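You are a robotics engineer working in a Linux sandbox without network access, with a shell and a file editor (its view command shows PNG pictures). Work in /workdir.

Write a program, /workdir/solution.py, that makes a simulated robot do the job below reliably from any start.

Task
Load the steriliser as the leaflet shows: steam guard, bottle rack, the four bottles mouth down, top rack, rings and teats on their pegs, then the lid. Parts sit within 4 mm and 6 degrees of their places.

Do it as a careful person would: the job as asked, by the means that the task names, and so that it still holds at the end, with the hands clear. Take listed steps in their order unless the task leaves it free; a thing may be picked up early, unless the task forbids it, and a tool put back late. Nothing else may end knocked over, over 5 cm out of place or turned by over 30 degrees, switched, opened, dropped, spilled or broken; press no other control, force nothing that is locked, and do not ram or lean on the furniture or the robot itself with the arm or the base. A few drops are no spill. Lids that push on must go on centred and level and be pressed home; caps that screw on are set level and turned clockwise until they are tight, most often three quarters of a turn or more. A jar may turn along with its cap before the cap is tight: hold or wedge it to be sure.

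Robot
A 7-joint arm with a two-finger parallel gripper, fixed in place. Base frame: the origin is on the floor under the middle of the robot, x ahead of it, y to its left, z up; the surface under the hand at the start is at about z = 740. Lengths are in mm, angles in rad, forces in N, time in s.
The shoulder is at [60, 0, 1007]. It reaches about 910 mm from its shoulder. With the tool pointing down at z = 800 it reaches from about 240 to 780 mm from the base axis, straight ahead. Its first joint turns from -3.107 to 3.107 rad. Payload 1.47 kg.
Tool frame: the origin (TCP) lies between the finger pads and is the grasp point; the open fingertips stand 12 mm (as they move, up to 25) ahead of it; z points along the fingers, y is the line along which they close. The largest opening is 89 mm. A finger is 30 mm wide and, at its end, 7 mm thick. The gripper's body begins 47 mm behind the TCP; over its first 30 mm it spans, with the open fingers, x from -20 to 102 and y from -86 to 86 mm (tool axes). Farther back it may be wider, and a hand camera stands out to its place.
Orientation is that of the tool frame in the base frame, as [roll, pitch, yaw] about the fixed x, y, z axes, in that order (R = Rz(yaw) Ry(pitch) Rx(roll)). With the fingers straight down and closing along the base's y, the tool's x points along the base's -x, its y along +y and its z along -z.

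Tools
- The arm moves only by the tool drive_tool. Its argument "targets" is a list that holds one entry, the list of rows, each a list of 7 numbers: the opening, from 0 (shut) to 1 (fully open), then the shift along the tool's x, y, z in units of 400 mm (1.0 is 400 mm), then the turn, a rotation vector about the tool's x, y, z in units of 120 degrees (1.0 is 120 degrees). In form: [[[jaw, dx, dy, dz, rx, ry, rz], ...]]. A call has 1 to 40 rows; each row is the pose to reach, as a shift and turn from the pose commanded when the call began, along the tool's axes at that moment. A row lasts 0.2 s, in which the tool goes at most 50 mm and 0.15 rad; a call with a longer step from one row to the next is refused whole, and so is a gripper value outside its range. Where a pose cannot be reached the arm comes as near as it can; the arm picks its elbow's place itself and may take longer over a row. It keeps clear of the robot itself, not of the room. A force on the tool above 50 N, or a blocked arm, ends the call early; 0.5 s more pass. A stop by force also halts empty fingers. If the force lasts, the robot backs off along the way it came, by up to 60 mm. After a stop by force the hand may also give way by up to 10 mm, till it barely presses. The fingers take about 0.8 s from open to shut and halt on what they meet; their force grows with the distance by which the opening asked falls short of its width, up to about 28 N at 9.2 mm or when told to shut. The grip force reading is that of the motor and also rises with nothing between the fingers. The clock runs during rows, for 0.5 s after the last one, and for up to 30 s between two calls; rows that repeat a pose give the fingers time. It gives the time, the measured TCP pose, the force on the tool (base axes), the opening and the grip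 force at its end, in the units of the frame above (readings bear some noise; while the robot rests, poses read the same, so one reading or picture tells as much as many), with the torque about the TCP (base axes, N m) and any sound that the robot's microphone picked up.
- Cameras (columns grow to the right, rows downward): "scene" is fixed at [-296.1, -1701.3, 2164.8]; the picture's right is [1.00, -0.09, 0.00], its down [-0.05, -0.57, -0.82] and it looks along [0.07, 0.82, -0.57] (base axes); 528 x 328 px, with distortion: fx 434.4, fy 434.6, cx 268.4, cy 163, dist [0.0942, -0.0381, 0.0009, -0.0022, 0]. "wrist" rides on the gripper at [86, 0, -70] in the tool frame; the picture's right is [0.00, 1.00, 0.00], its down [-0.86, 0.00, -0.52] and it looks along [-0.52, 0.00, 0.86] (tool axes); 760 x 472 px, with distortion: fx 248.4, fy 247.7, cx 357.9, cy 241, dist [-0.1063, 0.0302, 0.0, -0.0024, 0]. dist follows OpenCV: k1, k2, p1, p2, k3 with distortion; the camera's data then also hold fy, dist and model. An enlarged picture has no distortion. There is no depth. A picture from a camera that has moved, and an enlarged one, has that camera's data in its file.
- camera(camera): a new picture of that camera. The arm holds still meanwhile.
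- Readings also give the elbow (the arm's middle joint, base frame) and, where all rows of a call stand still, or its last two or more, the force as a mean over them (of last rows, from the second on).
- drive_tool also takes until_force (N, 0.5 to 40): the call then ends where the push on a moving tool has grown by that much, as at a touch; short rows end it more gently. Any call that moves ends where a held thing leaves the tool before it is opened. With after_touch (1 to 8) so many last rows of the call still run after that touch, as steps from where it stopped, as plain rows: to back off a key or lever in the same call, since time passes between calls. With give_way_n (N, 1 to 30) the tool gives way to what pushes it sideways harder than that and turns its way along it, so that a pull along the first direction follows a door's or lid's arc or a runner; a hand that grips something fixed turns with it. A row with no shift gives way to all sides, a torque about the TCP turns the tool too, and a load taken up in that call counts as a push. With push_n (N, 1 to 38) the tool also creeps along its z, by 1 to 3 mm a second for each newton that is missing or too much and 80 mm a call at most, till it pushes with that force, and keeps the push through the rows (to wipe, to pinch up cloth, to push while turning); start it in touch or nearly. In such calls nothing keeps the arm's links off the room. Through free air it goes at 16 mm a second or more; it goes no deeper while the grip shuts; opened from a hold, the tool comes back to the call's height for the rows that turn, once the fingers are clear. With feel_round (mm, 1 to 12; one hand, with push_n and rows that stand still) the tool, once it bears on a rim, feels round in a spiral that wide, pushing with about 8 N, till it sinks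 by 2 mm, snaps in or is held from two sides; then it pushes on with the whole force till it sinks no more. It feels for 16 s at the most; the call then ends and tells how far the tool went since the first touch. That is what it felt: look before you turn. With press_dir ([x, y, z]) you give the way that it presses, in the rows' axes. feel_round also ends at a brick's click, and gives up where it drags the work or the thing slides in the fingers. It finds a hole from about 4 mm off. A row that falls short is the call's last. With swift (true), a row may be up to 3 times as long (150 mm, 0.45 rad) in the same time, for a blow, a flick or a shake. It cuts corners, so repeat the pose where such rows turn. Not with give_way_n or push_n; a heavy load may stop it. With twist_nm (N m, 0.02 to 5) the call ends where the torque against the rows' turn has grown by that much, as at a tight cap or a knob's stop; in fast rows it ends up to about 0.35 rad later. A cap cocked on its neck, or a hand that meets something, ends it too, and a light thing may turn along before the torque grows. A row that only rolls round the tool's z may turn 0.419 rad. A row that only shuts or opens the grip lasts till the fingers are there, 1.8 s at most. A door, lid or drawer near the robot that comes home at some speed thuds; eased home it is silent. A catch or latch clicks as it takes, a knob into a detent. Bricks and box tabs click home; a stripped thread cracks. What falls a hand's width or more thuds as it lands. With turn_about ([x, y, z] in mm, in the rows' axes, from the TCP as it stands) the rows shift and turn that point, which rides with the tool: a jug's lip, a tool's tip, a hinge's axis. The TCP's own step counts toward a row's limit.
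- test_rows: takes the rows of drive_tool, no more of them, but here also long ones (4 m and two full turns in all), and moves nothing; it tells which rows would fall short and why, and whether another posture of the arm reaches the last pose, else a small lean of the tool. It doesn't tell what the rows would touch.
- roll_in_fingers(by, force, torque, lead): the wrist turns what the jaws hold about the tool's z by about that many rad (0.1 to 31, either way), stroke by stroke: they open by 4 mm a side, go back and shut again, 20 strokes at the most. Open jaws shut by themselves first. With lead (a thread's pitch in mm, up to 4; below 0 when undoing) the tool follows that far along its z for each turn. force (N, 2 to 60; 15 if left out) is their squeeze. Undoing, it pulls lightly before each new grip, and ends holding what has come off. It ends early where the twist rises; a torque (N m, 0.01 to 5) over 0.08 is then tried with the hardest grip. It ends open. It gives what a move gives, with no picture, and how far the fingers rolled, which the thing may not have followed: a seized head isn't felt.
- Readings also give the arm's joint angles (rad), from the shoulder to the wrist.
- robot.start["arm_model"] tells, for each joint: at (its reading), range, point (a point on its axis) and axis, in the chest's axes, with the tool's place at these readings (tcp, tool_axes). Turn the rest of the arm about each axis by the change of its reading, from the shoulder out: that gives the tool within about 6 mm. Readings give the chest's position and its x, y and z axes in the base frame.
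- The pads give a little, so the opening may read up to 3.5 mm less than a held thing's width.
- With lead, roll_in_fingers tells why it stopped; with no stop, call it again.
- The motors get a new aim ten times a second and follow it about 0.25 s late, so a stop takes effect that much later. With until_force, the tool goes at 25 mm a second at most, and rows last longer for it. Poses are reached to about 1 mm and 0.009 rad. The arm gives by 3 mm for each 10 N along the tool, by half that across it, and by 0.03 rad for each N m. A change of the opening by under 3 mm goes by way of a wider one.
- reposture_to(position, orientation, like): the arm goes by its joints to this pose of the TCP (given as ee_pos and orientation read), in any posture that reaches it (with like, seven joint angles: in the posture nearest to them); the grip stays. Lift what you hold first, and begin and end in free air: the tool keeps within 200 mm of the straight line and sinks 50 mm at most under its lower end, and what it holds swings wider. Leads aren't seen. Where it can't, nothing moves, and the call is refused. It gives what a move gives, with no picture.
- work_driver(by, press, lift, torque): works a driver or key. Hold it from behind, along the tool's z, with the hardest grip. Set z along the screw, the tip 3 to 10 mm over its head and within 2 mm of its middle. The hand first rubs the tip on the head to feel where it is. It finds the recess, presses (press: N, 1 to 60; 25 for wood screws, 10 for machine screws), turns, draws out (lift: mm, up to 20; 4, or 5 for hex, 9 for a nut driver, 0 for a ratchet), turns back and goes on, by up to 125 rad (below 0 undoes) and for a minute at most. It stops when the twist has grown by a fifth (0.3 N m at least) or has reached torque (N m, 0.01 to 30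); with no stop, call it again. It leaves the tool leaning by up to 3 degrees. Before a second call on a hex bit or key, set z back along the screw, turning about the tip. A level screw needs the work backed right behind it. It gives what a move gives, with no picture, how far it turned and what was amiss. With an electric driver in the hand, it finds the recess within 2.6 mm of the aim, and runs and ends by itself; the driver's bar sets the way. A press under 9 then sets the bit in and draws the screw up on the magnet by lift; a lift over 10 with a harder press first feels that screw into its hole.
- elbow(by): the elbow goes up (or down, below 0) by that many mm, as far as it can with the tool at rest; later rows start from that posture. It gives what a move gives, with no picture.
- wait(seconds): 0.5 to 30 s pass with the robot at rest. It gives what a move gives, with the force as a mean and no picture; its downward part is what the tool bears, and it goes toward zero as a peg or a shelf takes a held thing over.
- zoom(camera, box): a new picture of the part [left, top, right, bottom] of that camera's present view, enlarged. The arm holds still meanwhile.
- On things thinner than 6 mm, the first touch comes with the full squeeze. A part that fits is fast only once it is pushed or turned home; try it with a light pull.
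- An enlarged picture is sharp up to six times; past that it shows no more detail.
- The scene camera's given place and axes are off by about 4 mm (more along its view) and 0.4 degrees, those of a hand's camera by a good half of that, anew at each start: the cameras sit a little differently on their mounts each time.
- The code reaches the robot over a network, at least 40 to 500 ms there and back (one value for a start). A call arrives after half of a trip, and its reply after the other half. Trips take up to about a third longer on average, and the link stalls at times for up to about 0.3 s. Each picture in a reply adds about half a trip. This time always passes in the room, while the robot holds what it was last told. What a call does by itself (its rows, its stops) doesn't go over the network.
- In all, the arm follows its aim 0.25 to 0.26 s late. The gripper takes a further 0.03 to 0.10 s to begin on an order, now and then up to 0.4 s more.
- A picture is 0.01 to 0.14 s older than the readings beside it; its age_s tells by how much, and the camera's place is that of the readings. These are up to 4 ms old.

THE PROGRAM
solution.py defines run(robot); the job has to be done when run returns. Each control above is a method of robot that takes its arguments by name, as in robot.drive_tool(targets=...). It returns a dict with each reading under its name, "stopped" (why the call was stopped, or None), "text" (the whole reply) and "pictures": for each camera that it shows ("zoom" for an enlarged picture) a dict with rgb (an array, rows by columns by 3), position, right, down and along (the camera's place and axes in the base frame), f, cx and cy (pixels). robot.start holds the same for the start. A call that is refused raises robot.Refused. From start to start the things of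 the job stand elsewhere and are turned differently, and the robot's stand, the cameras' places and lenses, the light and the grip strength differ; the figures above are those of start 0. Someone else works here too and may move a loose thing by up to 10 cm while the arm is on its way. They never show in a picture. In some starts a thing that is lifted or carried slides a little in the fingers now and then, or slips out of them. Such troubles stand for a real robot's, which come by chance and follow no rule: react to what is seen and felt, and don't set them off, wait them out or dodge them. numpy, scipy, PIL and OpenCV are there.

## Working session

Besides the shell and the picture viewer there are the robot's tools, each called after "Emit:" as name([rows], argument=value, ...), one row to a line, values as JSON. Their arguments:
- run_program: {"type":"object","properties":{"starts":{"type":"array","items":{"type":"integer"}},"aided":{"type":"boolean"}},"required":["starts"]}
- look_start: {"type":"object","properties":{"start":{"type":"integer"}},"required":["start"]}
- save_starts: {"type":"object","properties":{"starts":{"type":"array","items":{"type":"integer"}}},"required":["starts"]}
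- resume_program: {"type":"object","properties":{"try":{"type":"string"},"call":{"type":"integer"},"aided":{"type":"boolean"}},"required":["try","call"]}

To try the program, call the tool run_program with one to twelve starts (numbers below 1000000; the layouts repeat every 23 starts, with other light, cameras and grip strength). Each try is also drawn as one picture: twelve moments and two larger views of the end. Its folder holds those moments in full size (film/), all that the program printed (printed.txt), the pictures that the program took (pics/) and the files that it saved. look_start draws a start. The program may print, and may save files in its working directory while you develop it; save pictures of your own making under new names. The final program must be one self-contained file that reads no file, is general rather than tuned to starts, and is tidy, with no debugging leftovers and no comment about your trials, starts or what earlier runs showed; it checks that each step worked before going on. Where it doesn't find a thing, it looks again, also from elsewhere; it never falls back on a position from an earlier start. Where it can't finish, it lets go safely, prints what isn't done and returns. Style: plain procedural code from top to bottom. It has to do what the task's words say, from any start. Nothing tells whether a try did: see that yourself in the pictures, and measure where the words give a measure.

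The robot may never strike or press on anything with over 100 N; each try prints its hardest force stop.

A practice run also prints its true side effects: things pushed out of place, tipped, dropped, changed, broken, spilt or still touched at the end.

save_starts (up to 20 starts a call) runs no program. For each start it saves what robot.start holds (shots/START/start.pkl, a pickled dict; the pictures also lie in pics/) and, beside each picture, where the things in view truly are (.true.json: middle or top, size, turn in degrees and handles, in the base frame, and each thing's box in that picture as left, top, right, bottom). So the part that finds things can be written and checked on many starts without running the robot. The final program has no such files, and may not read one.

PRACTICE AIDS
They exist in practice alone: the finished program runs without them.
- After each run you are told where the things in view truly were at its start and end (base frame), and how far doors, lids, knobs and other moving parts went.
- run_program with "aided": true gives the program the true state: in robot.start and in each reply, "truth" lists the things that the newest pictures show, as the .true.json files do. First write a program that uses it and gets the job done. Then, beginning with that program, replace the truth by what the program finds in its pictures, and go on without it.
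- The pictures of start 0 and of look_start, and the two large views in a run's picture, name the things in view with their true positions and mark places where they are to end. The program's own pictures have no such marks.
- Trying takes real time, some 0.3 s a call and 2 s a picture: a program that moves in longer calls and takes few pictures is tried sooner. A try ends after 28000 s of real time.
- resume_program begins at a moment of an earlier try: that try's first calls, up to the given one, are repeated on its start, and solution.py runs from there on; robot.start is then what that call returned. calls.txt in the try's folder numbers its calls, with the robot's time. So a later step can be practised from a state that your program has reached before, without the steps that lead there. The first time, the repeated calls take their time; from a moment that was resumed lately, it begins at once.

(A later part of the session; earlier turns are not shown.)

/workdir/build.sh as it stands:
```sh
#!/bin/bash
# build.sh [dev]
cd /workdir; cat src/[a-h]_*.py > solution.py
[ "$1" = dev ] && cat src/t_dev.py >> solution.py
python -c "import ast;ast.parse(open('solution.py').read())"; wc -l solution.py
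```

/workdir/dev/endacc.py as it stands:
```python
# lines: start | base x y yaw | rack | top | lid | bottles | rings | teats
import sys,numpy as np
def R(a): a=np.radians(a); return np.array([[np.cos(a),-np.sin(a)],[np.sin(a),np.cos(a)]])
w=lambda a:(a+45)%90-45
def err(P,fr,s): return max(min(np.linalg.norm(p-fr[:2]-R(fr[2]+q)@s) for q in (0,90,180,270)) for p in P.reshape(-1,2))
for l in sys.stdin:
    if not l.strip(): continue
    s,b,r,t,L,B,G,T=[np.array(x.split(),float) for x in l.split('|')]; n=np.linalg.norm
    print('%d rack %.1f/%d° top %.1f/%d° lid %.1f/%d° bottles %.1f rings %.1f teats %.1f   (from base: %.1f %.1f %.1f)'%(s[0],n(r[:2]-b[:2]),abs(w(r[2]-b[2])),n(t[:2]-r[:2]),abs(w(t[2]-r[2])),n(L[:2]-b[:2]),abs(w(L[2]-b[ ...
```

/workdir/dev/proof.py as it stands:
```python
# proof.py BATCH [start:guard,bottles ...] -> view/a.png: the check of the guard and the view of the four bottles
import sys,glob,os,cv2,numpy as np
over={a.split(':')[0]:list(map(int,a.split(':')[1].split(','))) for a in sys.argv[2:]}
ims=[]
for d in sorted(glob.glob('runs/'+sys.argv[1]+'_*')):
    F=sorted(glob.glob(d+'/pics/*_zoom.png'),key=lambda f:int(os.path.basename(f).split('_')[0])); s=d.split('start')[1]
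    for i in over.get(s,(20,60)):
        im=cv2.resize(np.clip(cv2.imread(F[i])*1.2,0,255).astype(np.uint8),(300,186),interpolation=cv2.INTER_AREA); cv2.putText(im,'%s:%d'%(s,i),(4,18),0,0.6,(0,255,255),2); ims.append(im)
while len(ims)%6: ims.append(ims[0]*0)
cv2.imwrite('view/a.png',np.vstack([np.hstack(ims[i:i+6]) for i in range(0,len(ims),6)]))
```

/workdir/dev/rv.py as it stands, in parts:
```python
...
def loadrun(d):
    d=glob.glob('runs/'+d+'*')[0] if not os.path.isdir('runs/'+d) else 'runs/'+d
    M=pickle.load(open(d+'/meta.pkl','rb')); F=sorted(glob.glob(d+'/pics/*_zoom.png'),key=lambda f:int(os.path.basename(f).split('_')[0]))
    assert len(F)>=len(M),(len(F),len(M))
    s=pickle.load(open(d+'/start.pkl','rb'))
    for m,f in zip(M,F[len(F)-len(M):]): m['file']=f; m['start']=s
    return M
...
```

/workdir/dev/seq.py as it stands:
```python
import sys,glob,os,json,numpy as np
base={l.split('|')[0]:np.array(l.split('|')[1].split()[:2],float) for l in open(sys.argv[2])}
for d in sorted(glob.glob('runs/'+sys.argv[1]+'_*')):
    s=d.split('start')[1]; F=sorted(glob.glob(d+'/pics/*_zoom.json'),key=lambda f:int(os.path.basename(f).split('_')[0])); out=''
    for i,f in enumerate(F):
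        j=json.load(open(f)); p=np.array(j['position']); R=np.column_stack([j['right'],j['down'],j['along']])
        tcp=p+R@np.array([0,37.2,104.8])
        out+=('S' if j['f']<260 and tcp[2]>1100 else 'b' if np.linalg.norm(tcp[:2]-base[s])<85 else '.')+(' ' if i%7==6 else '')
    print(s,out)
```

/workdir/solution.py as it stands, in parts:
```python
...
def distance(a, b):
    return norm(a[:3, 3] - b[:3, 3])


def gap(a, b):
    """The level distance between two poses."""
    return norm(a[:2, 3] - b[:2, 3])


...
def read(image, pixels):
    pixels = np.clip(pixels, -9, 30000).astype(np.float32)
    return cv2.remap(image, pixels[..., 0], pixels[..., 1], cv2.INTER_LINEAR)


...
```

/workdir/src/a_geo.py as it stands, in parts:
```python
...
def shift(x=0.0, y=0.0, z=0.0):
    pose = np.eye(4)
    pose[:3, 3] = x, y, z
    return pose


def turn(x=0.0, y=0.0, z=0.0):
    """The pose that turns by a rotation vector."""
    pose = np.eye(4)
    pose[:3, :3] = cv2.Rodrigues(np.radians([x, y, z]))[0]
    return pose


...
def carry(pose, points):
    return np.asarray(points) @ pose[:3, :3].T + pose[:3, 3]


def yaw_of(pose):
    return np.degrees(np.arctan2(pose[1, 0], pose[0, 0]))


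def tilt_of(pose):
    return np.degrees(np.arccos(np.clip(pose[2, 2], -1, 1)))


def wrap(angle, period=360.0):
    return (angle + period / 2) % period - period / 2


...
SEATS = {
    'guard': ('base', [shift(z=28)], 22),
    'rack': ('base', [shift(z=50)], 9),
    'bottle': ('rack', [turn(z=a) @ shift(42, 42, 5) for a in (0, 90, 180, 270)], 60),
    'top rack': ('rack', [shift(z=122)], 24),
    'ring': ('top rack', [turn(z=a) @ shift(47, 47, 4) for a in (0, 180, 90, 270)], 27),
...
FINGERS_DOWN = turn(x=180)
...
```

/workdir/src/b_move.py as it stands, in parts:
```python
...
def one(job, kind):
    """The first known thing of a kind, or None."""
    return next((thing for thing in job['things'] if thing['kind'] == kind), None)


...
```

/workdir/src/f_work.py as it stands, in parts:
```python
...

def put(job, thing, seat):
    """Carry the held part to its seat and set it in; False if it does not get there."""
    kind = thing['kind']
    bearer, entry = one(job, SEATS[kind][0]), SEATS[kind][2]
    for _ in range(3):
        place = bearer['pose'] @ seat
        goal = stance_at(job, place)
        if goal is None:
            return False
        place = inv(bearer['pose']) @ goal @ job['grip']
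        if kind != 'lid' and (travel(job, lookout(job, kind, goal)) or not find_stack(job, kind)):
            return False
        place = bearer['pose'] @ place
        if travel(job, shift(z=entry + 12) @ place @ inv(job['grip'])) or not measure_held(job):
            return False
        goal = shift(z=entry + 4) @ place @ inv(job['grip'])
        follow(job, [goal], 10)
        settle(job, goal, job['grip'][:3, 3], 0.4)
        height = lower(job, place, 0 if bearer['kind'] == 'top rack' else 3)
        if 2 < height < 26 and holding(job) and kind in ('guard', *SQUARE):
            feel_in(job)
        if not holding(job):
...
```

View /workdir/view/a.png

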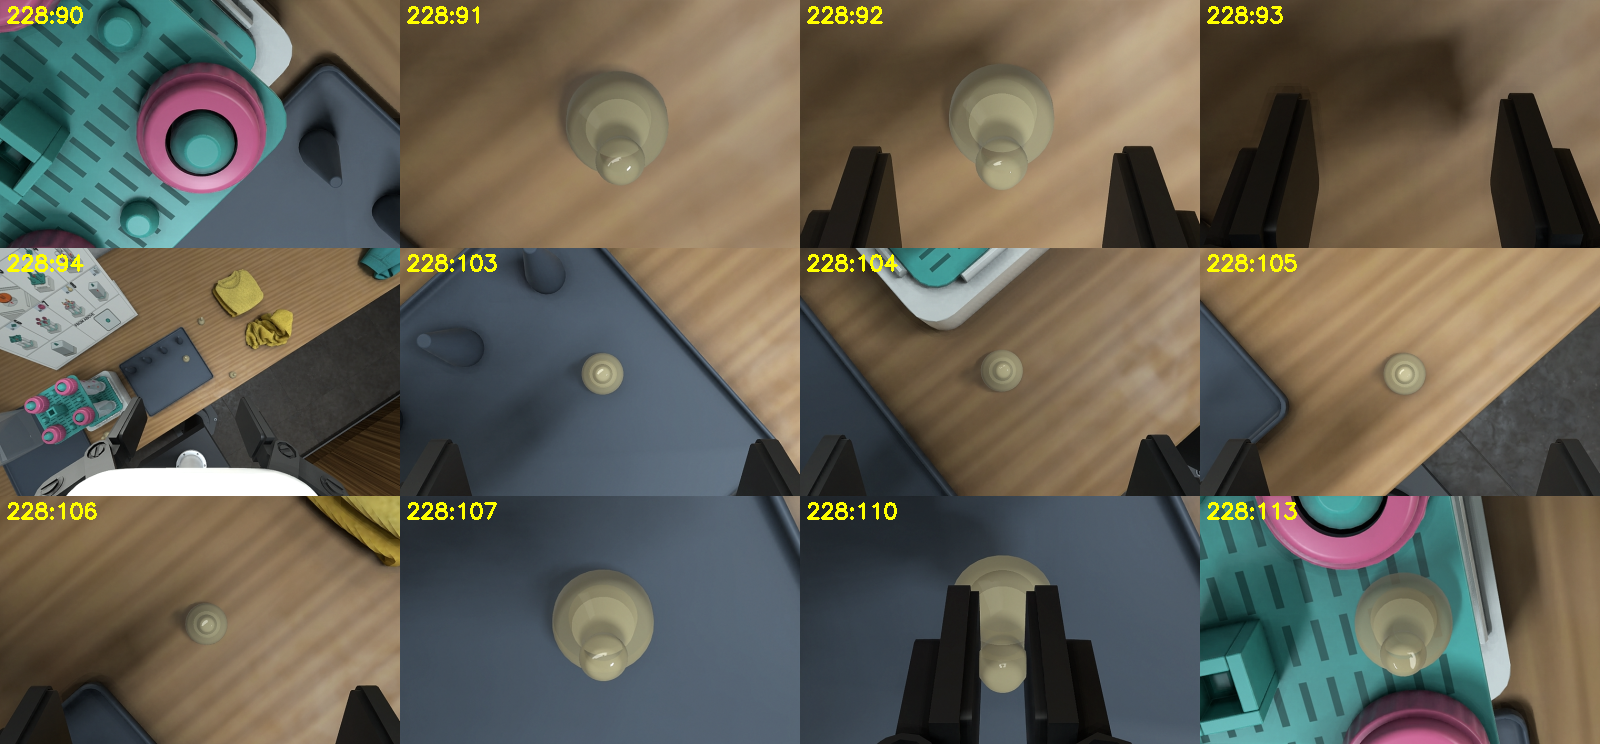

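```bash
cd /workdir && cat > dev/stack.py <<'E'
from rv import *
rows={'teat':[],'ring':[],'bottle':[]}; tops=[]
for d in sys.argv[1:]:
    M=loadrun(d)
    tb=[t for m in M for t in m['truth'] or [] if t['name']=='steriliser base'][-1]
    b0=[one(m,'base')['pose'] for m in M if one(m,'base')][12]
    B=shift(*tb['centre'][:2],740)@turn(z=tb['yaw']+np.clip(wrap(yaw_of(b0)-tb['yaw'],90),-.5,.5))
    seq=[]
    for m in M:
        for t in m['truth'] or []:
            if t['name']=='top rack' and m['held']!='top rack' and t['centre'][2]>900:
                v=(t['centre'][0]-tb['centre'][0],t['centre'][1]-tb['centre'][1],round(wrap(t['yaw']-yaw_of(B),90),1))
                if not seq or seq[-1]!=v: seq.append(v)
    tops.append((d,seq))
    for i in range(1,len(M)):
        k=M[i-1]['held']
        if k in rows and not M[i]['held'] and M[i]['tag']=='check_seat':
            T=[t for t in M[i]['truth'] if NAMES.get(t['name'])==k]; P=[t for t in M[i]['truth'] if NAMES.get(t['name'])==SEATS[k][0]]
            if not T or not P: continue
            at=(M[i-1]['tool']@M[i-1]['grip'])[:2,3]
            c=np.array(min(T,key=lambda t:np.linalg.norm(t['centre'][:2]-at))['centre'][:2],float)
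            def seat(F): return min((carry(F@s,(0,0,0))[:2] for s in SEATS[k][1]),key=lambda p:np.linalg.norm(p-c))
            peg=seat(shift(*P[0]['centre'][:2])@turn(z=P[0]['yaw'])); nom=seat(B)
            aim=seat(one(M[i-1],SEATS[k][0])['pose']); mynom=seat(one(M[i-1],'base')['pose'])
            if np.linalg.norm(c-peg)>8: continue
            H=turn(z=yaw_of(M[i-1]['tool']))[:2,:2]
            rows[k].append(np.r_[(c-peg)@H,(c-nom)@H,(c-aim)@H,(aim-peg)@H,(aim-mynom)@H,(peg-nom)@H,tilt_of(M[i-1]['tool']@FINGERS_DOWN)])
for k,v in rows.items():
    v=np.array(v); print(k,len(v))
    for j,n in enumerate(('part-peg','part-nominal','part-aim','aim-peg','aim-mynominal','peg-nominal')):
        e=v[:,2*j:2*j+2]; r=np.hypot(*e.T); print('  %-14s mean %s std %s  p90 %.1f max %.1f'%(n,e.mean(0).round(2),e.std(0).round(2),np.percentile(r,90),r.max()))
    print('  corr(part-peg, peg-nom)',np.corrcoef(v[:,0:2].ravel(),v[:,10:12].ravel())[0,1].round(2),'corr(aim-mynom, part-nom)',np.corrcoef(v[:,8:10].ravel(),v[:,2:4].ravel())[0,1].round(2))
    for share,cap in ((0.5,0.8),(0.5,1.2),(1,1)):
        b=v[:,8:10]*share; b*=np.minimum(1,cap/np.hypot(*b.T))[:,None]
        r=np.hypot(*(v[:,2:4]-b).T); q=np.hypot(*(v[:,0:2]-b).T); print('   pull',share,cap,'nominal p90 %.1f max %.1f'%(np.percentile(r,90),r.max()),'peg p90 %.1f max %.1f'%(np.percentile(q,90),q.max()))
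for t in tops: print(t[0][-3:],[tuple(float(x) for x in s) for s in t[1]][:5])
E
python dev/stack.py $(ls runs | grep -E '^(048|049|050)_')
```

```text
teat 130
  part-peg       mean [0.39 0.17] std [0.92 0.8 ]  p90 2.0 max 2.8
  part-nominal   mean [0.51 0.53] std [1.44 1.25]  p90 3.0 max 4.6
  part-aim       mean [0.42 0.16] std [0.88 0.7 ]  p90 1.8 max 3.3
  aim-peg        mean [-0.03  0.01] std [0.55 0.46]  p90 1.1 max 1.9
  aim-mynominal  mean [0.17 0.34] std [0.96 0.81]  p90 2.0 max 3.2
  peg-nominal    mean [0.13 0.36] std [1.19 0.93]  p90 2.3 max 3.8
  corr(part-peg, peg-nom) -0.05 corr(aim-mynom, part-nom) 0.77
   pull 0.5 0.8 nominal p90 2.4 max 3.8 peg p90 2.1 max 2.8
   pull 0.5 1.2 nominal p90 2.3 max 3.5 peg p90 2.1 max 2.8
   pull 1 1 nominal p90 2.2 max 3.6 peg p90 2.3 max 2.9
ring 136
  part-peg       mean [-0.07  0.18] std [0.74 0.74]  p90 1.6 max 1.9
  part-nominal   mean [-0.11  0.63] std [1.19 1.26]  p90 2.5 max 4.8
  part-aim       mean [-0.06  0.17] std [0.67 0.72]  p90 1.6 max 2.1
  aim-peg        mean [-0.02  0.01] std [0.5 0.5]  p90 1.1 max 1.5
  aim-mynominal  mean [0.06 0.4 ] std [0.9 0.9]  p90 2.0 max 3.0
  peg-nominal    mean [-0.03  0.45] std [1.08 1.03]  p90 2.3 max 4.0
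  corr(part-peg, peg-nom) -0.07 corr(aim-mynom, part-nom) 0.76
   pull 0.5 0.8 nominal p90 2.1 max 4.0 peg p90 1.8 max 2.3
   pull 0.5 1.2 nominal p90 2.0 max 3.6 peg p90 1.9 max 2.4
   pull 1 1 nominal p90 1.8 max 3.8 peg p90 2.0 max 2.5
bottle 136
  part-peg       mean [ 0.16 -0.08] std [0.82 0.83]  p90 1.8 max 2.5
  part-nominal   mean [0.33 0.2 ] std [1.14 1.1 ]  p90 2.3 max 3.3
  part-aim       mean [ 0.4  -0.19] std [0.8  0.72]  p90 1.7 max 2.9
  aim-peg        mean [-0.24  0.11] std [0.49 0.64]  p90 1.3 max 2.1
  aim-mynominal  mean [0.1  0.38] std [0.71 0.67]  p90 1.6 max 2.0
  peg-nominal    mean [0.17 0.29] std [0.83 0.85]  p90 1.7 max 2.8
  corr(part-peg, peg-nom) -0.11 corr(aim-mynom, part-nom) 0.65
   pull 0.5 0.8 nominal p90 1.9 max 3.0 peg p90 1.9 max 2.5
   pull 0.5 1.2 nominal p90 1.9 max 3.0 peg p90 1.9 max 2.5
   pull 1 1 nominal p90 2.0 max 2.7 peg p90 2.0 max 2.7
174 [(0.0, 0.0, 0.4)]
176 [(0.0, 0.0, -0.0)]
180 [(-2.0, -1.0, -0.5), (-2.0, -1.0, -1.5)]
185 [(-1.0, 2.0, 0.3), (-1.0, 2.0, 1.3), (-1.0, 2.0, 0.3)]
188 [(-1.0, 1.0, -0.5), (-1.0, 1.0, 0.5), (-1.0, 1.0, 1.5), (-1.0, 1.0, 0.5)]
192 [(0.0, 1.0, -0.4)]
193 [(1.0, -1.0, 0.1), (1.0, 0.0, -0.9), (1.0, 0.0, 0.1)]
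194 [(0.0, 1.0, 0.1)]
195 [(1.0, 1.0, 0.0), (0.0, 1.0, 0.0)]
198 [(-1.0, 0.0, 0.0)]
177 [(0.0, 0.0, 0.1), (0.0, 0.0, 1.1)]
178 [(-1.0, 2.0, 0.3), (-1.0, 2.0, -0.7), (-1.0, 2.0, -1.7), (-1.0, 1.0, -1.7)]
179 [(0.0, 2.0, -0.3), (0.0, 2.0, 0.7), (0.0, 2.0, -0.3), (0.0, 2.0, 0.7), (0.0, 2.0, -0.3)]
181 [(-1.0, 1.0, 0.1), (-1.0, 1.0, 1.1)]
182 [(-1.0, 0.0, 0.0), (-1.0, 0.0, 1.0)]
183 [(1.0, -1.0, 0.7), (0.0, -1.0, 0.7), (0.0, -1.0, -0.3)]
184 [(1.0, 2.0, -0.5)]
186 [(-1.0, 1.0, 0.8), (0.0, 1.0, 0.8)]
187 [(0.0, 1.0, -0.7), (1.0, 1.0, -1.7)]
189 [(-2.0, 0.0, 0.3), (-2.0, 0.0, -0.7)]
190 [(1.0, 0.0, -0.2), (1.0, 0.0, 0.8)]
191 [(0.0, 1.0, 1.3), (0.0, 2.0, 0.3), (1.0, 1.0, 0.3), (1.0, 1.0, -0.7)]
196 [(0.0, -1.0, 0.5), (0.0, -1.0, -0.5)]
197 [(0.0, 0.0, 0.5), (0.0, 0.0, -0.5)]
199 [(-2.0, 0.0, -0.1)]
200 [(-1.0, 0.0, 0.3)]
201 [(1.0, 1.0, 0.2), (0.0, 1.0, 0.2), (0.0, 1.0, -0.8), (1.0, 1.0, -0.8)]
202 [(-1.0, 0.0, 0.8)]
203 [(1.0, 0.0, -0.5)]
204 [(0.0, -1.0, 0.1), (0.0, 0.0, 0.1), (0.0, 0.0, 1.1)]
205 [(1.0, 1.0, -0.2), (1.0, 1.0, 0.8), (1.0, 1.0, -0.2)]
206 [(1.0, 0.0, -0.3), (2.0, 0.0, -0.3), (2.0, 0.0, 0.7), (1.0, 0.0, 0.7)]
207 [(-1.0, 0.0, -0.2), (-1.0, 1.0, 0.8)]
213 [(-2.0, 0.0, -0.5)]
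```

```bash
cd /workdir && rm -rf src_bak_050 && cp -r src src_bak_050 && python - <<'E'
p='src/f_work.py'; s=open(p).read()
a='''def put(job, thing, seat):
'''
b='''def centred(job, place):
    """A place on the top rack, drawn by 1 mm at most toward where it is with both racks centred."""
    base, top = one(job, 'base')['pose'], one(job, 'top rack')['pose']
    askew = wrap(yaw_of(top) - yaw_of(base), 90)
    ideal = shift(*(base - top)[:2, 3]) @ top @ turn(z=-askew) @ inv(top) @ place
    pull = (ideal - place)[:2, 3] / 2
    return shift(*pull / max(1, norm(pull))) @ place


'''+a
assert s.count(a)==1; s=s.replace(a,b)
a="""        place = bearer['pose'] @ place
"""
b=a+"""        if bearer['kind'] == 'top rack':
            place = centred(job, place)
"""
assert s.count(a)==1; s=s.replace(a,b)
open(p,'w').write(s)
E
./build.sh && awk 'length>100' solution.py; diff solution_050.py solution.py; cp solution.py solution_053.py
python - <<'E'
import sys; sys.dont_write_bytecode=True; sys.path.insert(0,'/workdir')
from solution import *
B=shift(500,100,740)@turn(z=33)
for off,yaw in (((0,0),0),((1,0),0),((0,0),1.5),((-2,2),-1.5)):
    T=shift(*off,172)@B@turn(z=180+yaw); job={'things':[{'kind':'base','pose':B},{'kind':'top rack','pose':T}]}
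    P=T@shift(55,0,4)@turn(z=17); C=centred(job,P); N=shift(z=172)@B@turn(z=180)@shift(55,0,4)
    print(off,yaw,'before %.2f after %.2f moved %.2f'%(gap(P,N),gap(C,N),distance(P,C)),np.allclose(P[:3,:3],C[:3,:3]))
E
```

```text
1523 solution.py
1308a1309,1317
> def centred(job, place):
>     """A place on the top rack, drawn by 1 mm at most toward where it is with both racks centred."""
>     base, top = one(job, 'base')['pose'], one(job, 'top rack')['pose']
>     askew = wrap(yaw_of(top) - yaw_of(base), 90)
>     ideal = shift(*(base - top)[:2, 3]) @ top @ turn(z=-askew) @ inv(top) @ place
>     pull = (ideal - place)[:2, 3] / 2
>     return shift(*pull / max(1, norm(pull))) @ place
> 
> 
1321a1331,1332
>         if bearer['kind'] == 'top rack':
>             place = centred(job, place)
(0, 0) 0 before 0.00 after 0.00 moved 0.00 True
(1, 0) 0 before 1.00 after 0.50 moved 0.50 True
(0, 0) 1.5 before 1.44 after 0.72 moved 0.72 True
(-2, 2) -1.5 before 4.24 after 3.24 moved 1.00 True
```

Emit:
run_program(starts=[249,250,251,252,253,254,255,256,257,258,259])

```text
start 249: the program ran to its end; ended at 749 s after 646 calls; force stops 0; side effects: none; picture: runs/053_start249/film.png
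truly, at the start (base frame, mm): steriliser base middle [332.0, 360.0, 769.0], turned 65.0 degrees; steam guard middle [302.0, 631.0, 753.0], turned 33.0 degrees; bottle rack middle [128.0, 463.0, 817.0], turned -45.0 degrees; top rack middle [4.0, 588.0, 761.0], turned -45.0 degrees; steriliser lid middle [144.0, 709.0, 848.0], turned -45.0 degrees; washed bottle middle [214.0, 233.0, 796.0], turned 170.0 degrees; washed ring middle [433.0, 498.0, 750.0], turned -106.0 degrees; washed bottle middle [410.0, 70.0, 796.0], turned -108.0 degrees; washed ring middle [455.0, 8.0, 750.0], turned 34.0 degrees; washed bottle middle [560.0, 388.0, 796.0], turned 109.0 degrees; washed ring middle [681.0, -7.0, 750.0], turned -75.0 degrees; washed bottle middle [512.0, 86.0, 800.0], turned 120.0 degrees; washed ring middle [455.0, 150.0, 754.0], turned -8.0 degrees; washed teat middle [484.0, 224.0, 762.0], turned -40.0 degrees; rack tray middle [134.0, 594.0, 746.0], turned -45.0 degrees
truly, at the end (base frame, mm): steriliser base middle [332.0, 360.0, 769.0], turned 65.0 degrees; bottle rack middle [331.0, 360.0, 863.0], turned -25.0 degrees; top rack middle [332.0, 360.0, 929.0], turned -114.0 degrees; steriliser lid middle [332.0, 359.0, 894.0], turned -25.0 degrees; washed bottle middle [387.0, 379.0, 851.0], turned -138.0 degrees; washed ring middle [309.0, 422.0, 926.0], turned 163.0 degrees; washed teat middle [283.0, 382.0, 934.0], turned 43.0 degrees; washed bottle middle [276.0, 339.0, 851.0], turned -62.0 degrees; washed ring middle [393.0, 383.0, 926.0], turned 100.0 degrees; washed teat middle [355.0, 411.0, 934.0], turned -47.0 degrees; washed bottle middle [350.0, 304.0, 851.0], turned 138.0 degrees; washed ring middle [270.0, 336.0, 926.0], turned 39.0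 degrees; washed teat middle [381.0, 337.0, 934.0], turned -145.0 degrees; washed ring middle [355.0, 298.0, 926.0], turned 46.0 degrees; washed teat middle [309.0, 308.0, 934.0], turned -102.0 degrees

start 250: the program ran to its end; ended at 775 s after 660 calls; force stops 0; side effects: none; picture: runs/053_start250/film.png
truly, at the start (base frame, mm): steriliser base middle [530.0, 215.0, 769.0], turned -89.0 degrees; steam guard middle [676.0, 174.0, 749.0], turned 3.0 degrees; bottle rack middle [408.0, 434.0, 817.0], turned -93.0 degrees; top rack middle [418.0, 609.0, 761.0], turned -93.0 degrees; steriliser lid middle [602.0, 586.0, 848.0], turned -93.0 degrees; washed bottle middle [421.0, -93.0, 800.0], turned 7.0 degrees; washed ring middle [659.0, -40.0, 750.0], turned -95.0 degrees; washed teat middle [394.0, 294.0, 758.0], turned -68.0 degrees; washed bottle middle [415.0, 19.0, 800.0], turned 148.0 degrees; washed ring middle [337.0, 198.0, 750.0], turned 153.0 degrees; washed teat middle [712.0, 77.0, 758.0], turned -49.0 degrees; washed bottle middle [591.0, -154.0, 800.0], turned -89.0 degrees; washed ring middle [560.0, -320.0, 750.0], turned 34.0 degrees; washed teat middle [320.0, -187.0, 758.0], turned 117.0 degrees; washed bottle middle [342.0, -67.0, 796.0], turned 103.0 degrees; washed ring middle [739.0, -137.0, 750.0], turned 19.0 degrees
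truly, at the end (base frame, mm): steriliser base middle [530.0, 215.0, 769.0], turned -89.0 degrees; bottle rack middle [530.0, 216.0, 863.0], turned -179.0 degrees; top rack middle [531.0, 216.0, 929.0], turned -179.0 degrees; steriliser lid middle [531.0, 216.0, 894.0], turned -179.0 degrees; washed bottle middle [489.0, 174.0, 851.0], turned 68.0 degrees; washed ring middle [578.0, 170.0, 926.0], turned -58.0 degrees; washed teat middle [530.0, 271.0, 934.0], turned 142.0 degrees; washed ring middle [576.0, 264.0, 926.0], turned 45.0 degrees; washed teat middle [532.0, 161.0, 934.0], turned -47.0 degrees; washed ring middle [483.0, 262.0, 926.0], turned 101.0 degrees; washed teat middle [585.0, 218.0, 934.0], turned -133.0 degrees; washed bottle middle [573.0, 175.0, 851.0], turned 74.0 degrees; washed ring middle [485.0, 169.0, 926.0], turned -10.0 degrees; washed teat middle [475.0, 215.0, 934.0], turned -143.0 degrees

start 251: the program ran to its end; ended at 892 s after 668 calls; force stops 0; side effects: none; picture: runs/053_start251/film.png
truly, at the start (base frame, mm): steriliser base middle [487.0, 158.0, 769.0], turned 89.0 degrees; steam guard middle [531.0, 348.0, 753.0], turned 73.0 degrees; bottle rack middle [359.0, 398.0, 817.0], turned -94.0 degrees; top rack middle [371.0, 573.0, 761.0], turned -94.0 degrees; steriliser lid middle [554.0, 548.0, 848.0], turned -94.0 degrees; washed bottle middle [322.0, 100.0, 796.0], turned -99.0 degrees; washed ring middle [651.0, 43.0, 750.0], turned 41.0 degrees; washed bottle middle [279.0, -82.0, 796.0], turned 10.0 degrees; washed ring middle [629.0, -318.0, 750.0], turned 34.0 degrees; washed teat middle [355.0, 232.0, 758.0], turned 180.0 degrees; washed bottle middle [617.0, -100.0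, 796.0], turned 49.0 degrees; washed ring middle [521.0, -200.0, 754.0], turned -41.0 degrees; washed bottle middle [651.0, -181.0, 796.0], turned 169.0 degrees; washed ring middle [409.0, -42.0, 754.0], turned 112.0 degrees; washed teat middle [451.0, -220.0, 762.0], turned -59.0 degrees; rack tray middle [462.0, 479.0, 746.0], turned -94.0 degrees
truly, at the end (base frame, mm): steriliser base middle [487.0, 158.0, 769.0], turned 89.0 degrees; bottle rack middle [486.0, 159.0, 863.0], turned 179.0 degrees; top rack middle [486.0, 160.0, 929.0], turned 179.0 degrees; steriliser lid middle [488.0, 158.0, 894.0], turned -91.0 degrees; washed bottle middle [528.0, 117.0, 851.0], turned -165.0 degrees; washed ring middle [439.0, 112.0, 926.0], turned 10.0 degrees; washed teat middle [432.0, 161.0, 934.0], turned 65.0 degrees; washed bottle middle [443.0, 119.0, 851.0], turned 75.0 degrees; washed ring middle [532.0, 112.0, 926.0], turned 99.0 degrees; washed teat middle [487.0, 105.0, 934.0], turned 34.0 degrees; washed ring middle [440.0, 207.0, 926.0], turned 85.0 degrees; washed teat middle [541.0, 159.0, 934.0], turned 178.0 degrees; washed ring middle [534.0, 207.0, 926.0], turned 76.0 degrees; washed teat middle [488.0, 215.0, 934.0], turned -17.0 degrees

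start 252: the program ran to its end; ended at 784 s after 663 calls; force stops 0; side effects: none; picture: runs/053_start252/film.png
truly, at the start (base frame, mm): steriliser base middle [450.0, 352.0, 769.0], turned -41.0 degrees; steam guard middle [405.0, 523.0, 753.0], turned 114.0 degrees; bottle rack middle [234.0, 428.0, 817.0], turned -45.0 degrees; top rack middle [110.0, 552.0, 761.0], turned -45.0 degrees; steriliser lid middle [250.0, 674.0, 848.0], turned -45.0 degrees; washed bottle middle [715.0, 324.0, 796.0], turned -71.0 degrees; washed ring middle [445.0, 105.0, 750.0], turned 79.0 degrees; washed teat middle [646.0, 70.0, 762.0], turned -100.0 degrees; washed bottle middle [555.0, 228.0, 800.0], turned 72.0 degrees; washed ring middle [701.0, 1.0, 754.0], turned 142.0 degrees; washed teat middle [771.0, 71.0, 762.0], turned -145.0 degrees; washed bottle middle [701.0, 166.0, 800.0], turned 111.0 degrees; washed ring middle [564.0, 470.0, 750.0], turned 152.0 degrees; washed teat middle [828.0, 11.0, 758.0], turned -115.0 degrees; washed bottle middle [876.0, 178.0, 796.0], turned -79.0 degrees; washed ring middle [503.0, 44.0, 750.0], turned 123.0 degrees
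truly, at the end (base frame, mm): steriliser base middle [450.0, 352.0, 769.0], turned -41.0 degrees; bottle rack middle [451.0, 352.0, 863.0], turned -41.0 degrees; top rack middle [451.0, 353.0, 929.0], turned -130.0 degrees; steriliser lid middle [451.0, 352.0, 894.0], turned -40.0 degrees; washed bottle middle [511.0, 357.0, 851.0], turned -94.0 degrees; washed ring middle [384.0, 347.0, 926.0], turned 123.0 degrees; washed teat middle [408.0, 387.0, 934.0], turned -57.0 degrees; washed bottle middle [392.0, 347.0, 851.0], turned 86.0 degrees; washed ring middle [456.0, 285.0, 926.0], turned -180.0 degrees; washed teat middle [493.0, 318.0, 934.0], turned -149.0 degrees; washed ring middle [516.0, 358.0, 926.0], turned -165.0 degrees; washed teat middle [415.0, 310.0, 934.0], turned -136.0 degrees; washed bottle middle [455.0, 294.0, 851.0], turned 1.0 degrees; washed ring middle [445.0, 418.0, 926.0], turned 94.0 degrees; washed teat middle [486.0, 394.0, 934.0], turned 16.0 degrees

start 253: the program ran to its end; ended at 889 s after 623 calls; force stops 0; side effects: none; picture: runs/053_start253/film.png
truly, at the start (base frame, mm): steriliser base middle [518.0, 214.0, 769.0], turned -86.0 degrees; steam guard middle [618.0, 390.0, 753.0], turned -120.0 degrees; bottle rack middle [405.0, 453.0, 817.0], turned -95.0 degrees; top rack middle [422.0, 628.0, 761.0], turned -95.0 degrees; steriliser lid middle [605.0, 598.0, 848.0], turned -95.0 degrees; washed bottle middle [689.0, 119.0, 796.0], turned 105.0 degrees; washed ring middle [693.0, -35.0, 750.0], turned -51.0 degrees; washed teat middle [318.0, -83.0, 758.0], turned -100.0 degrees; washed bottle middle [510.0, -135.0, 800.0], turned 153.0 degrees; washed ring middle [347.0, 141.0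, 750.0], turned 79.0 degrees; washed teat middle [327.0, -142.0, 758.0], turned -65.0 degrees; washed bottle middle [472.0, -330.0, 796.0], turned 151.0 degrees; washed ring middle [687.0, -297.0, 750.0], turned 135.0 degrees; washed bottle middle [340.0, -1.0, 796.0], turned -113.0 degrees; washed ring middle [725.0, -202.0, 750.0], turned 128.0 degrees; washed teat middle [418.0, 29.0, 762.0], turned -43.0 degrees
truly, at the end (base frame, mm): steriliser base middle [518.0, 214.0, 769.0], turned -86.0 degrees; bottle rack middle [517.0, 214.0, 863.0], turned -176.0 degrees; top rack middle [517.0, 214.0, 929.0], turned -175.0 degrees; steriliser lid middle [519.0, 215.0, 894.0], turned -86.0 degrees; washed bottle middle [563.0, 175.0, 851.0], turned 108.0 degrees; washed ring middle [473.0, 163.0, 926.0], turned 8.0 degrees; washed teat middle [522.0, 159.0, 934.0], turned -101.0 degrees; washed ring middle [568.0, 171.0, 926.0], turned 36.0 degrees; washed teat middle [572.0, 218.0, 934.0], turned 61.0 degrees; washed bottle middle [479.0, 170.0, 851.0], turned -122.0 degrees; washed ring middle [467.0, 257.0, 926.0], turned -161.0 degrees; washed teat middle [515.0, 269.0, 934.0], turned 178.0 degrees; washed ring middle [561.0, 264.0, 926.0], turned 108.0 degrees; washed teat middle [462.0, 210.0, 934.0], turned 40.0 degrees

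start 254: the program ran to its end; ended at 809 s after 675 calls; force stops 0; side effects: none; picture: runs/053_start254/film.png
truly, at the start (base frame, mm): steriliser base middle [660.0, 161.0, 769.0], turned 100.0 degrees; steam guard middle [608.0, 364.0, 753.0], turned 86.0 degrees; bottle rack middle [468.0, 387.0, 817.0], turned -90.0 degrees; top rack middle [468.0, 563.0, 761.0], turned -90.0 degrees; steriliser lid middle [653.0, 550.0, 848.0], turned -90.0 degrees; washed bottle middle [410.0, 101.0, 796.0], turned -25.0 degrees; washed ring middle [393.0, 189.0, 750.0], turned -35.0 degrees; washed teat middle [575.0, -121.0, 762.0], turned -22.0 degrees; washed bottle middle [385.0, -5.0, 796.0], turned -16.0 degrees; washed ring middle [482.0, -89.0, 754.0], turned -130.0 degrees; washed teat middle [726.0, -193.0, 758.0], turned -24.0 degrees; washed bottle middle [382.0, -274.0, 796.0], turned -63.0 degrees; washed ring middle [751.0, -64.0, 750.0], turned -67.0 degrees; washed teat middle [797.0, -268.0, 758.0], turned 83.0 degrees; washed bottle middle [601.0, -350.0, 796.0], turned 112.0 degrees; washed ring middle [484.0, -367.0, 750.0], turned -145.0 degrees
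truly, at the end (base frame, mm): steriliser base middle [660.0, 161.0, 769.0], turned 100.0 degrees; bottle rack middle [659.0, 162.0, 863.0], turned -80.0 degrees; top rack middle [659.0, 162.0, 929.0], turned -170.0 degrees; steriliser lid middle [661.0, 162.0, 894.0], turned -80.0 degrees; washed bottle middle [626.0, 113.0, 851.0], turned 16.0 degrees; washed ring middle [715.0, 124.0, 926.0], turned -19.0 degrees; washed teat middle [669.0, 109.0, 934.0], turned -1.0 degrees; washed bottle middle [610.0, 195.0, 851.0], turned -17.0 degrees; washed ring middle [622.0, 109.0, 926.0], turned -151.0 degrees; washed teat middle [605.0, 152.0, 934.0], turned 8.0 degrees; washed bottle middle [707.0, 128.0, 851.0], turned -52.0 degrees; washed ring middle [698.0, 217.0, 926.0], turned -50.0 degrees; washed teat middle [714.0, 172.0, 934.0], turned 178.0 degrees; washed ring middle [606.0, 201.0, 926.0], turned -57.0 degrees; washed teat middle [651.0, 218.0, 934.0], turned 32.0 degrees

start 255: the program ran to its end; ended at 956 s after 621 calls; force stops 0; side effects: none; picture: runs/053_start255/film.png
truly, at the start (base frame, mm): steriliser base middle [544.0, 112.0, 769.0], turned -88.0 degrees; steam guard middle [657.0, 313.0, 753.0], turned -11.0 degrees; bottle rack middle [419.0, 333.0, 817.0], turned -89.0 degrees; top rack middle [417.0, 509.0, 761.0], turned -89.0 degrees; steriliser lid middle [603.0, 498.0, 848.0], turned -89.0 degrees; washed bottle middle [401.0, -61.0, 800.0], turned 170.0 degrees; washed ring middle [389.0, 154.0, 750.0], turned -129.0 degrees; washed teat middle [665.0, -94.0, 758.0], turned -30.0 degrees; washed bottle middle [495.0, -274.0, 800.0], turned -136.0 degrees; washed ring middle [497.0, -171.0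, 754.0], turned 37.0 degrees; washed teat middle [315.0, -236.0, 758.0], turned -86.0 degrees; washed bottle middle [580.0, -209.0, 800.0], turned -90.0 degrees; washed ring middle [711.0, -234.0, 750.0], turned -87.0 degrees; washed teat middle [673.0, -167.0, 758.0], turned 171.0 degrees; washed bottle middle [677.0, -22.0, 796.0], turned 5.0 degrees; washed ring middle [575.0, -401.0, 750.0], turned -104.0 degrees
truly, at the end (base frame, mm): steriliser base middle [544.0, 112.0, 769.0], turned -88.0 degrees; bottle rack middle [545.0, 113.0, 863.0], turned -88.0 degrees; top rack middle [545.0, 113.0, 929.0], turned -178.0 degrees; steriliser lid middle [545.0, 112.0, 894.0], turned -88.0 degrees; washed bottle middle [502.0, 153.0, 851.0], turned 178.0 degrees; washed ring middle [497.0, 158.0, 926.0], turned 119.0 degrees; washed teat middle [490.0, 110.0, 934.0], turned 75.0 degrees; washed ring middle [500.0, 64.0, 926.0], turned 27.0 degrees; washed teat middle [547.0, 59.0, 934.0], turned -35.0 degrees; washed bottle middle [505.0, 70.0, 851.0], turned -16.0 degrees; washed ring middle [593.0, 68.0, 926.0], turned -31.0 degrees; washed teat middle [600.0, 115.0, 934.0], turned -102.0 degrees; washed bottle middle [588.0, 73.0, 851.0], turned -35.0 degrees; washed ring middle [590.0, 162.0, 926.0], turned -107.0 degrees; washed teat middle [542.0, 168.0, 934.0], turned 178.0 degrees

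start 256: the program ran to its end; ended at 773 s after 647 calls; force stops 0; side effects: none; picture: runs/053_start256/film.png
truly, at the start (base frame, mm): steriliser base middle [309.0, 330.0, 769.0], turned 33.0 degrees; steam guard middle [297.0, 563.0, 753.0], turned 171.0 degrees; bottle rack middle [128.0, 463.0, 817.0], turned -45.0 degrees; top rack middle [4.0, 588.0, 761.0], turned -45.0 degrees; steriliser lid middle [144.0, 709.0, 848.0], turned -45.0 degrees; washed bottle middle [544.0, 194.0, 800.0], turned -82.0 degrees; washed ring middle [509.0, 413.0, 750.0], turned 131.0 degrees; washed teat middle [429.0, 481.0, 758.0], turned -140.0 degrees; washed bottle middle [355.0, 93.0, 796.0], turned 72.0 degrees; washed ring middle [610.0, 69.0, 754.0], turned -67.0 degrees; washed bottle middle [678.0, 328.0, 796.0], turned -50.0 degrees; washed ring middle [676.0, -68.0, 750.0], turned -111.0 degrees; washed bottle middle [789.0, 191.0, 796.0], turned 44.0 degrees; washed ring middle [431.0, 40.0, 750.0], turned 124.0 degrees; washed teat middle [587.0, 423.0, 758.0], turned -57.0 degrees; rack tray middle [134.0, 594.0, 746.0], turned -45.0 degrees
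truly, at the end (base frame, mm): steriliser base middle [309.0, 330.0, 769.0], turned 33.0 degrees; bottle rack middle [309.0, 331.0, 863.0], turned -57.0 degrees; top rack middle [308.0, 331.0, 929.0], turned -147.0 degrees; steriliser lid middle [310.0, 331.0, 894.0], turned -57.0 degrees; washed ring middle [244.0, 344.0, 926.0], turned 140.0 degrees; washed teat middle [354.0, 360.0, 934.0], turned -78.0 degrees; washed bottle middle [296.0, 274.0, 851.0], turned 133.0 degrees; washed ring middle [323.0, 395.0, 926.0], turned 25.0 degrees; washed teat middle [279.0, 377.0, 934.0], turned -80.0 degrees; washed bottle middle [367.0, 318.0, 851.0], turned -95.0 degrees; washed ring middle [374.0, 316.0, 926.0], turned -42.0 degrees; washed teat middle [338.0, 285.0, 934.0], turned -49.0 degrees; washed ring middle [295.0, 266.0, 926.0], turned 76.0 degrees; washed teat middle [262.0, 300.0, 934.0], turned 5.0 degrees

start 257: the program ran to its end; ended at 973 s after 767 calls; force stops 0; side effects: none; picture: runs/053_start257/film.png
truly, at the start (base frame, mm): steriliser base middle [451.0, 381.0, 769.0], turned -41.0 degrees; steam guard middle [276.0, 614.0, 753.0], turned -136.0 degrees; bottle rack middle [188.0, 479.0, 817.0], turned -45.0 degrees; top rack middle [62.0, 603.0, 761.0], turned -45.0 degrees; steriliser lid middle [201.0, 725.0, 848.0], turned -45.0 degrees; washed bottle middle [817.0, 306.0, 796.0], turned 88.0 degrees; washed ring middle [571.0, 209.0, 754.0], turned -41.0 degrees; washed teat middle [618.0, 262.0, 762.0], turned 89.0 degrees; washed bottle middle [648.0, 340.0, 796.0], turned -9.0 degrees; washed ring middle [540.0, 18.0, 750.0], turned -81.0 degrees; washed teat middle [358.0, 290.0, 758.0],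 turned 4.0 degrees; washed bottle middle [556.0, 478.0, 796.0], turned -50.0 degrees; washed ring middle [369.0, 204.0, 750.0], turned -46.0 degrees; washed bottle middle [773.0, 6.0, 796.0], turned 45.0 degrees; washed ring middle [871.0, 125.0, 750.0], turned 33.0 degrees; rack tray middle [193.0, 610.0, 746.0], turned -45.0 degrees
truly, at the end (base frame, mm): steriliser base middle [451.0, 381.0, 769.0], turned -41.0 degrees; bottle rack middle [451.0, 379.0, 863.0], turned -41.0 degrees; top rack middle [451.0, 379.0, 929.0], turned -131.0 degrees; steriliser lid middle [451.0, 380.0, 894.0], turned -41.0 degrees; washed bottle middle [456.0, 321.0, 851.0], turned 155.0 degrees; washed ring middle [446.0, 446.0, 926.0], turned -45.0 degrees; washed teat middle [491.0, 343.0, 934.0], turned -90.0 degrees; washed ring middle [516.0, 384.0, 926.0], turned -38.0 degrees; washed teat middle [488.0, 422.0, 934.0], turned 71.0 degrees; washed bottle middle [509.0, 384.0, 851.0], turned -49.0 degrees; washed ring middle [385.0, 375.0, 926.0], turned -28.0 degrees; washed teat middle [410.0, 415.0, 934.0], turned -134.0 degrees; washed ring middle [456.0, 314.0, 926.0], turned 106.0 degrees; washed teat middle [414.0, 339.0, 934.0], turned -46.0 degrees

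start 258: the program ran to its end; ended at 1072 s after 703 calls; force stops 0; side effects: none; picture: runs/053_start258/film.png
truly, at the start (base frame, mm): steriliser base middle [614.0, 236.0, 769.0], turned 176.0 degrees; steam guard middle [639.0, 460.0, 753.0], turned 8.0 degrees; bottle rack middle [418.0, 437.0, 817.0], turned -90.0 degrees; top rack middle [418.0, 613.0, 761.0], turned -90.0 degrees; steriliser lid middle [603.0, 600.0, 848.0], turned -90.0 degrees; washed bottle middle [688.0, 88.0, 796.0], turned -83.0 degrees; washed ring middle [476.0, -81.0, 754.0], turned 64.0 degrees; washed teat middle [596.0, -65.0, 762.0], turned -6.0 degrees; washed bottle middle [407.0, -203.0, 800.0], turned -12.0 degrees; washed ring middle [331.0, -40.0, 750.0], turned 0.0 degrees; washed teat middle [528.0, -192.0, 762.0], turned 115.0 degrees; washed bottle middle [327.0, 39.0, 796.0], turned -164.0 degrees; washed ring middle [682.0, -64.0, 750.0], turned 4.0 degrees; washed teat middle [434.0, -1.0, 762.0], turned 106.0 degrees; washed bottle middle [673.0, -268.0, 796.0], turned -94.0 degrees; washed ring middle [728.0, -159.0, 750.0], turned 13.0 degrees
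truly, at the end (base frame, mm): steriliser base middle [614.0, 236.0, 769.0], turned 176.0 degrees; bottle rack middle [612.0, 237.0, 863.0], turned 176.0 degrees; top rack middle [612.0, 237.0, 929.0], turned 177.0 degrees; steriliser lid middle [613.0, 238.0, 894.0], turned -94.0 degrees; washed bottle middle [651.0, 193.0, 851.0], turned -135.0 degrees; washed ring middle [662.0, 282.0, 926.0], turned 26.0 degrees; washed teat middle [668.0, 235.0, 934.0], turned 142.0 degrees; washed bottle middle [573.0, 283.0, 851.0], turned 1.0 degrees; washed ring middle [567.0, 287.0, 926.0], turned 45.0 degrees; washed teat middle [617.0, 293.0, 934.0], turned 137.0 degrees; washed bottle middle [568.0, 199.0, 851.0], turned -132.0 degrees; washed ring middle [658.0, 187.0, 926.0], turned 18.0 degrees; washed teat middle [558.0, 241.0, 934.0], turned -167.0 degrees; washed ring middle [564.0, 192.0, 926.0], turned -20.0 degrees; washed teat middle [611.0, 182.0, 934.0], turned 135.0 degrees

start 259: the program ran to its end; ended at 771 s after 689 calls; force stops 0; side effects: none; picture: runs/053_start259/film.png
truly, at the start (base frame, mm): steriliser base middle [379.0, 450.0, 769.0], turned -131.0 degrees; steam guard middle [303.0, 676.0, 753.0], turned 133.0 degrees; bottle rack middle [128.0, 534.0, 817.0], turned -45.0 degrees; top rack middle [4.0, 658.0, 761.0], turned -45.0 degrees; steriliser lid middle [144.0, 780.0, 848.0], turned -45.0 degrees; washed bottle middle [563.0, 494.0, 796.0], turned 51.0 degrees; washed ring middle [652.0, 367.0, 750.0], turned 85.0 degrees; washed teat middle [164.0, 360.0, 758.0], turned 131.0 degrees; washed bottle middle [296.0, 306.0, 796.0], turned 122.0 degrees; washed ring middle [658.0, 163.0, 754.0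], turned -48.0 degrees; washed teat middle [419.0, 303.0, 762.0], turned -127.0 degrees; washed bottle middle [752.0, 145.0, 796.0], turned 166.0 degrees; washed ring middle [673.0, -6.0, 750.0], turned -65.0 degrees; washed teat middle [458.0, 264.0, 762.0], turned 174.0 degrees; washed bottle middle [800.0, 348.0, 796.0], turned 73.0 degrees; washed ring middle [541.0, 338.0, 754.0], turned -46.0 degrees
truly, at the end (base frame, mm): steriliser base middle [379.0, 448.0, 769.0], turned -131.0 degrees; bottle rack middle [379.0, 448.0, 863.0], turned -42.0 degrees; top rack middle [378.0, 449.0, 929.0], turned -132.0 degrees; steriliser lid middle [380.0, 449.0, 894.0], turned -41.0 degrees; washed bottle middle [438.0, 453.0, 851.0], turned 16.0 degrees; washed ring middle [444.0, 453.0, 926.0], turned 140.0 degrees; washed teat middle [414.0, 490.0, 934.0], turned 180.0 degrees; washed bottle middle [383.0, 390.0, 851.0], turned -173.0 degrees; washed ring middle [382.0, 382.0, 926.0], turned -11.0 degrees; washed teat middle [420.0, 412.0, 934.0], turned -42.0 degrees; washed ring middle [311.0, 444.0, 926.0], turned -59.0 degrees; washed teat middle [337.0, 484.0, 934.0], turned -161.0 degrees; washed bottle middle [319.0, 446.0, 851.0], turned 79.0 degrees; washed ring middle [374.0, 515.0, 926.0], turned 176.0 degrees; washed teat middle [342.0, 407.0, 934.0], turned 119.0 degrees
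```

```bash
cd /workdir && cat > view/e053.txt <<'E'
249|332 360 65|331 360 -25|332 360 -114|332 359 -25|387 379 276 339 350 304|309 422 393 383 270 336 355 298|283 382 355 411 381 337 309 308
250|530 215 -89|530 216 -179|531 216 -179|531 216 -179|489 174 573 175|578 170 576 264 483 262 485 169|530 271 532 161 585 218 475 215
251|487 158 89|486 159 179|486 160 179|488 158 -91|528 117 443 119|439 112 532 112 440 207 534 207|432 161 487 105 541 159 488 215
252|450 352 -41|451 352 -41|451 353 -130|451 352 -40|511 357 392 347 455 294|384 347 456 285 516 358 445 418|408 387 493 318 415 310 486 394
253|518 214 -86|517 214 -176|517 214 -175|519 215 -86|563 175 479 170|473 163 568 171 467 257 561 264|522 159 572 218 515 269 462 210
254|660 161 100|659 162 -80|659 162 -170|661 162 -80|626 113 610 195 707 128|715 124 622 109 698 217 606 201|669 109 605 152 714 172 651 218
255|544 112 -88|545 113 -88|545 113 -178|545 112 -88|502 153 505 70 588 73|497 158 500 64 593 68 590 162|490 110 547 59 600 115 542 168
256|309 330 33|309 331 -57|308 331 -147|310 331 -57|296 274 367 318|244 344 323 395 374 316 295 266|354 360 279 377 338 285 262 300
257|451 381 -41|451 379 -41|451 379 -131|451 380 -41|456 321 509 384|446 446 516 384 385 375 456 314|491 343 488 422 410 415 414 339
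258|614 236 176|612 237 176|612 237 177|613 238 -94|651 193 573 283 568 199|662 282 567 287 658 187 564 192|668 235 617 293 558 241 611 182
259|379 448 -131|379 448 -42|378 449 -132|380 449 -41|438 453 383 390 319 446|444 453 382 382 311 444 374 515|414 490 420 412 337 484 342 407
E
python dev/endacc.py < view/e053.txt; cat runs/053_*/printed.txt; python dev/seq.py 053 view/e053.txt | python -c "
import sys
for l in sys.stdin:
    s,*g=l.split(); q=''.join(g); ref='S'*9+'b'*5+'....bbb'+'.....bb'+'....bbb'*4+'.....bb'+'....bbb'*8+'....bb'
    i=next((i for i in range(14,123) if q[i]!=ref[i]),None); print(s,len(q),i,q[i:i+45] if i else '')"
```

```text
249 rack 1.0/0° top 1.0/1° lid 1.0/0° bottles 1.3 rings 1.3 teats 1.9   (from base: 2.3 1.5 2.2)
250 rack 1.0/0° top 1.0/0° lid 1.4/0° bottles 0.8 rings 1.2 teats 1.4   (from base: 1.7 2.2 2.0)
251 rack 1.4/0° top 1.0/0° lid 1.0/0° bottles 1.3 rings 2.0 teats 2.0   (from base: 2.6 2.9 2.2)
252 rack 1.0/0° top 1.0/1° lid 1.0/1° bottles 1.3 rings 2.0 teats 1.6   (from base: 1.9 1.5 2.6)
253 rack 1.0/0° top 0.0/1° lid 1.4/0° bottles 1.3 rings 1.6 teats 2.8   (from base: 0.8 1.6 1.1)
254 rack 1.4/0° top 0.0/0° lid 1.4/0° bottles 1.1 rings 1.8 teats 2.4   (from base: 2.0 2.5 2.9)
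255 rack 1.4/0° top 0.0/0° lid 1.0/0° bottles 0.7 rings 0.7 teats 1.1   (from base: 2.1 1.7 2.2)
256 rack 1.0/0° top 1.0/0° lid 1.4/0° bottles 1.3 rings 1.6 teats 1.1   (from base: 2.2 1.0 1.5)
257 rack 2.0/0° top 0.0/0° lid 1.0/0° bottles 1.5 rings 1.4 teats 1.8   (from base: 1.7 2.1 2.4)
258 rack 2.2/0° top 0.0/1° lid 2.2/0° bottles 1.3 rings 1.6 teats 2.4   (from base: 3.0 3.5 3.0)
259 rack 0.0/1° top 1.4/0° lid 1.4/0° bottles 1.9 rings 1.6 teats 1.8   (from base: 2.3 1.8 1.2)
249 125 None 
250 125 None 
251 125 None 
252 125 None 
253 125 None 
254 125 None 
255 125 None 
256 140 65 SSSSSSSSS........bbb....bbb....bbb....bbb....
257 139 108 SSSSSSSSS......bbb....bbb....Sb
258 125 None 
259 129 88 ....bbb....bbb....bbb....bbb....bbb....Sb
```

```bash
cd /workdir && python dev/proof.py 053 256:20,60,63,64 257:20,60,106,107 259:20,60,86,87
```

```text
(no output)
```

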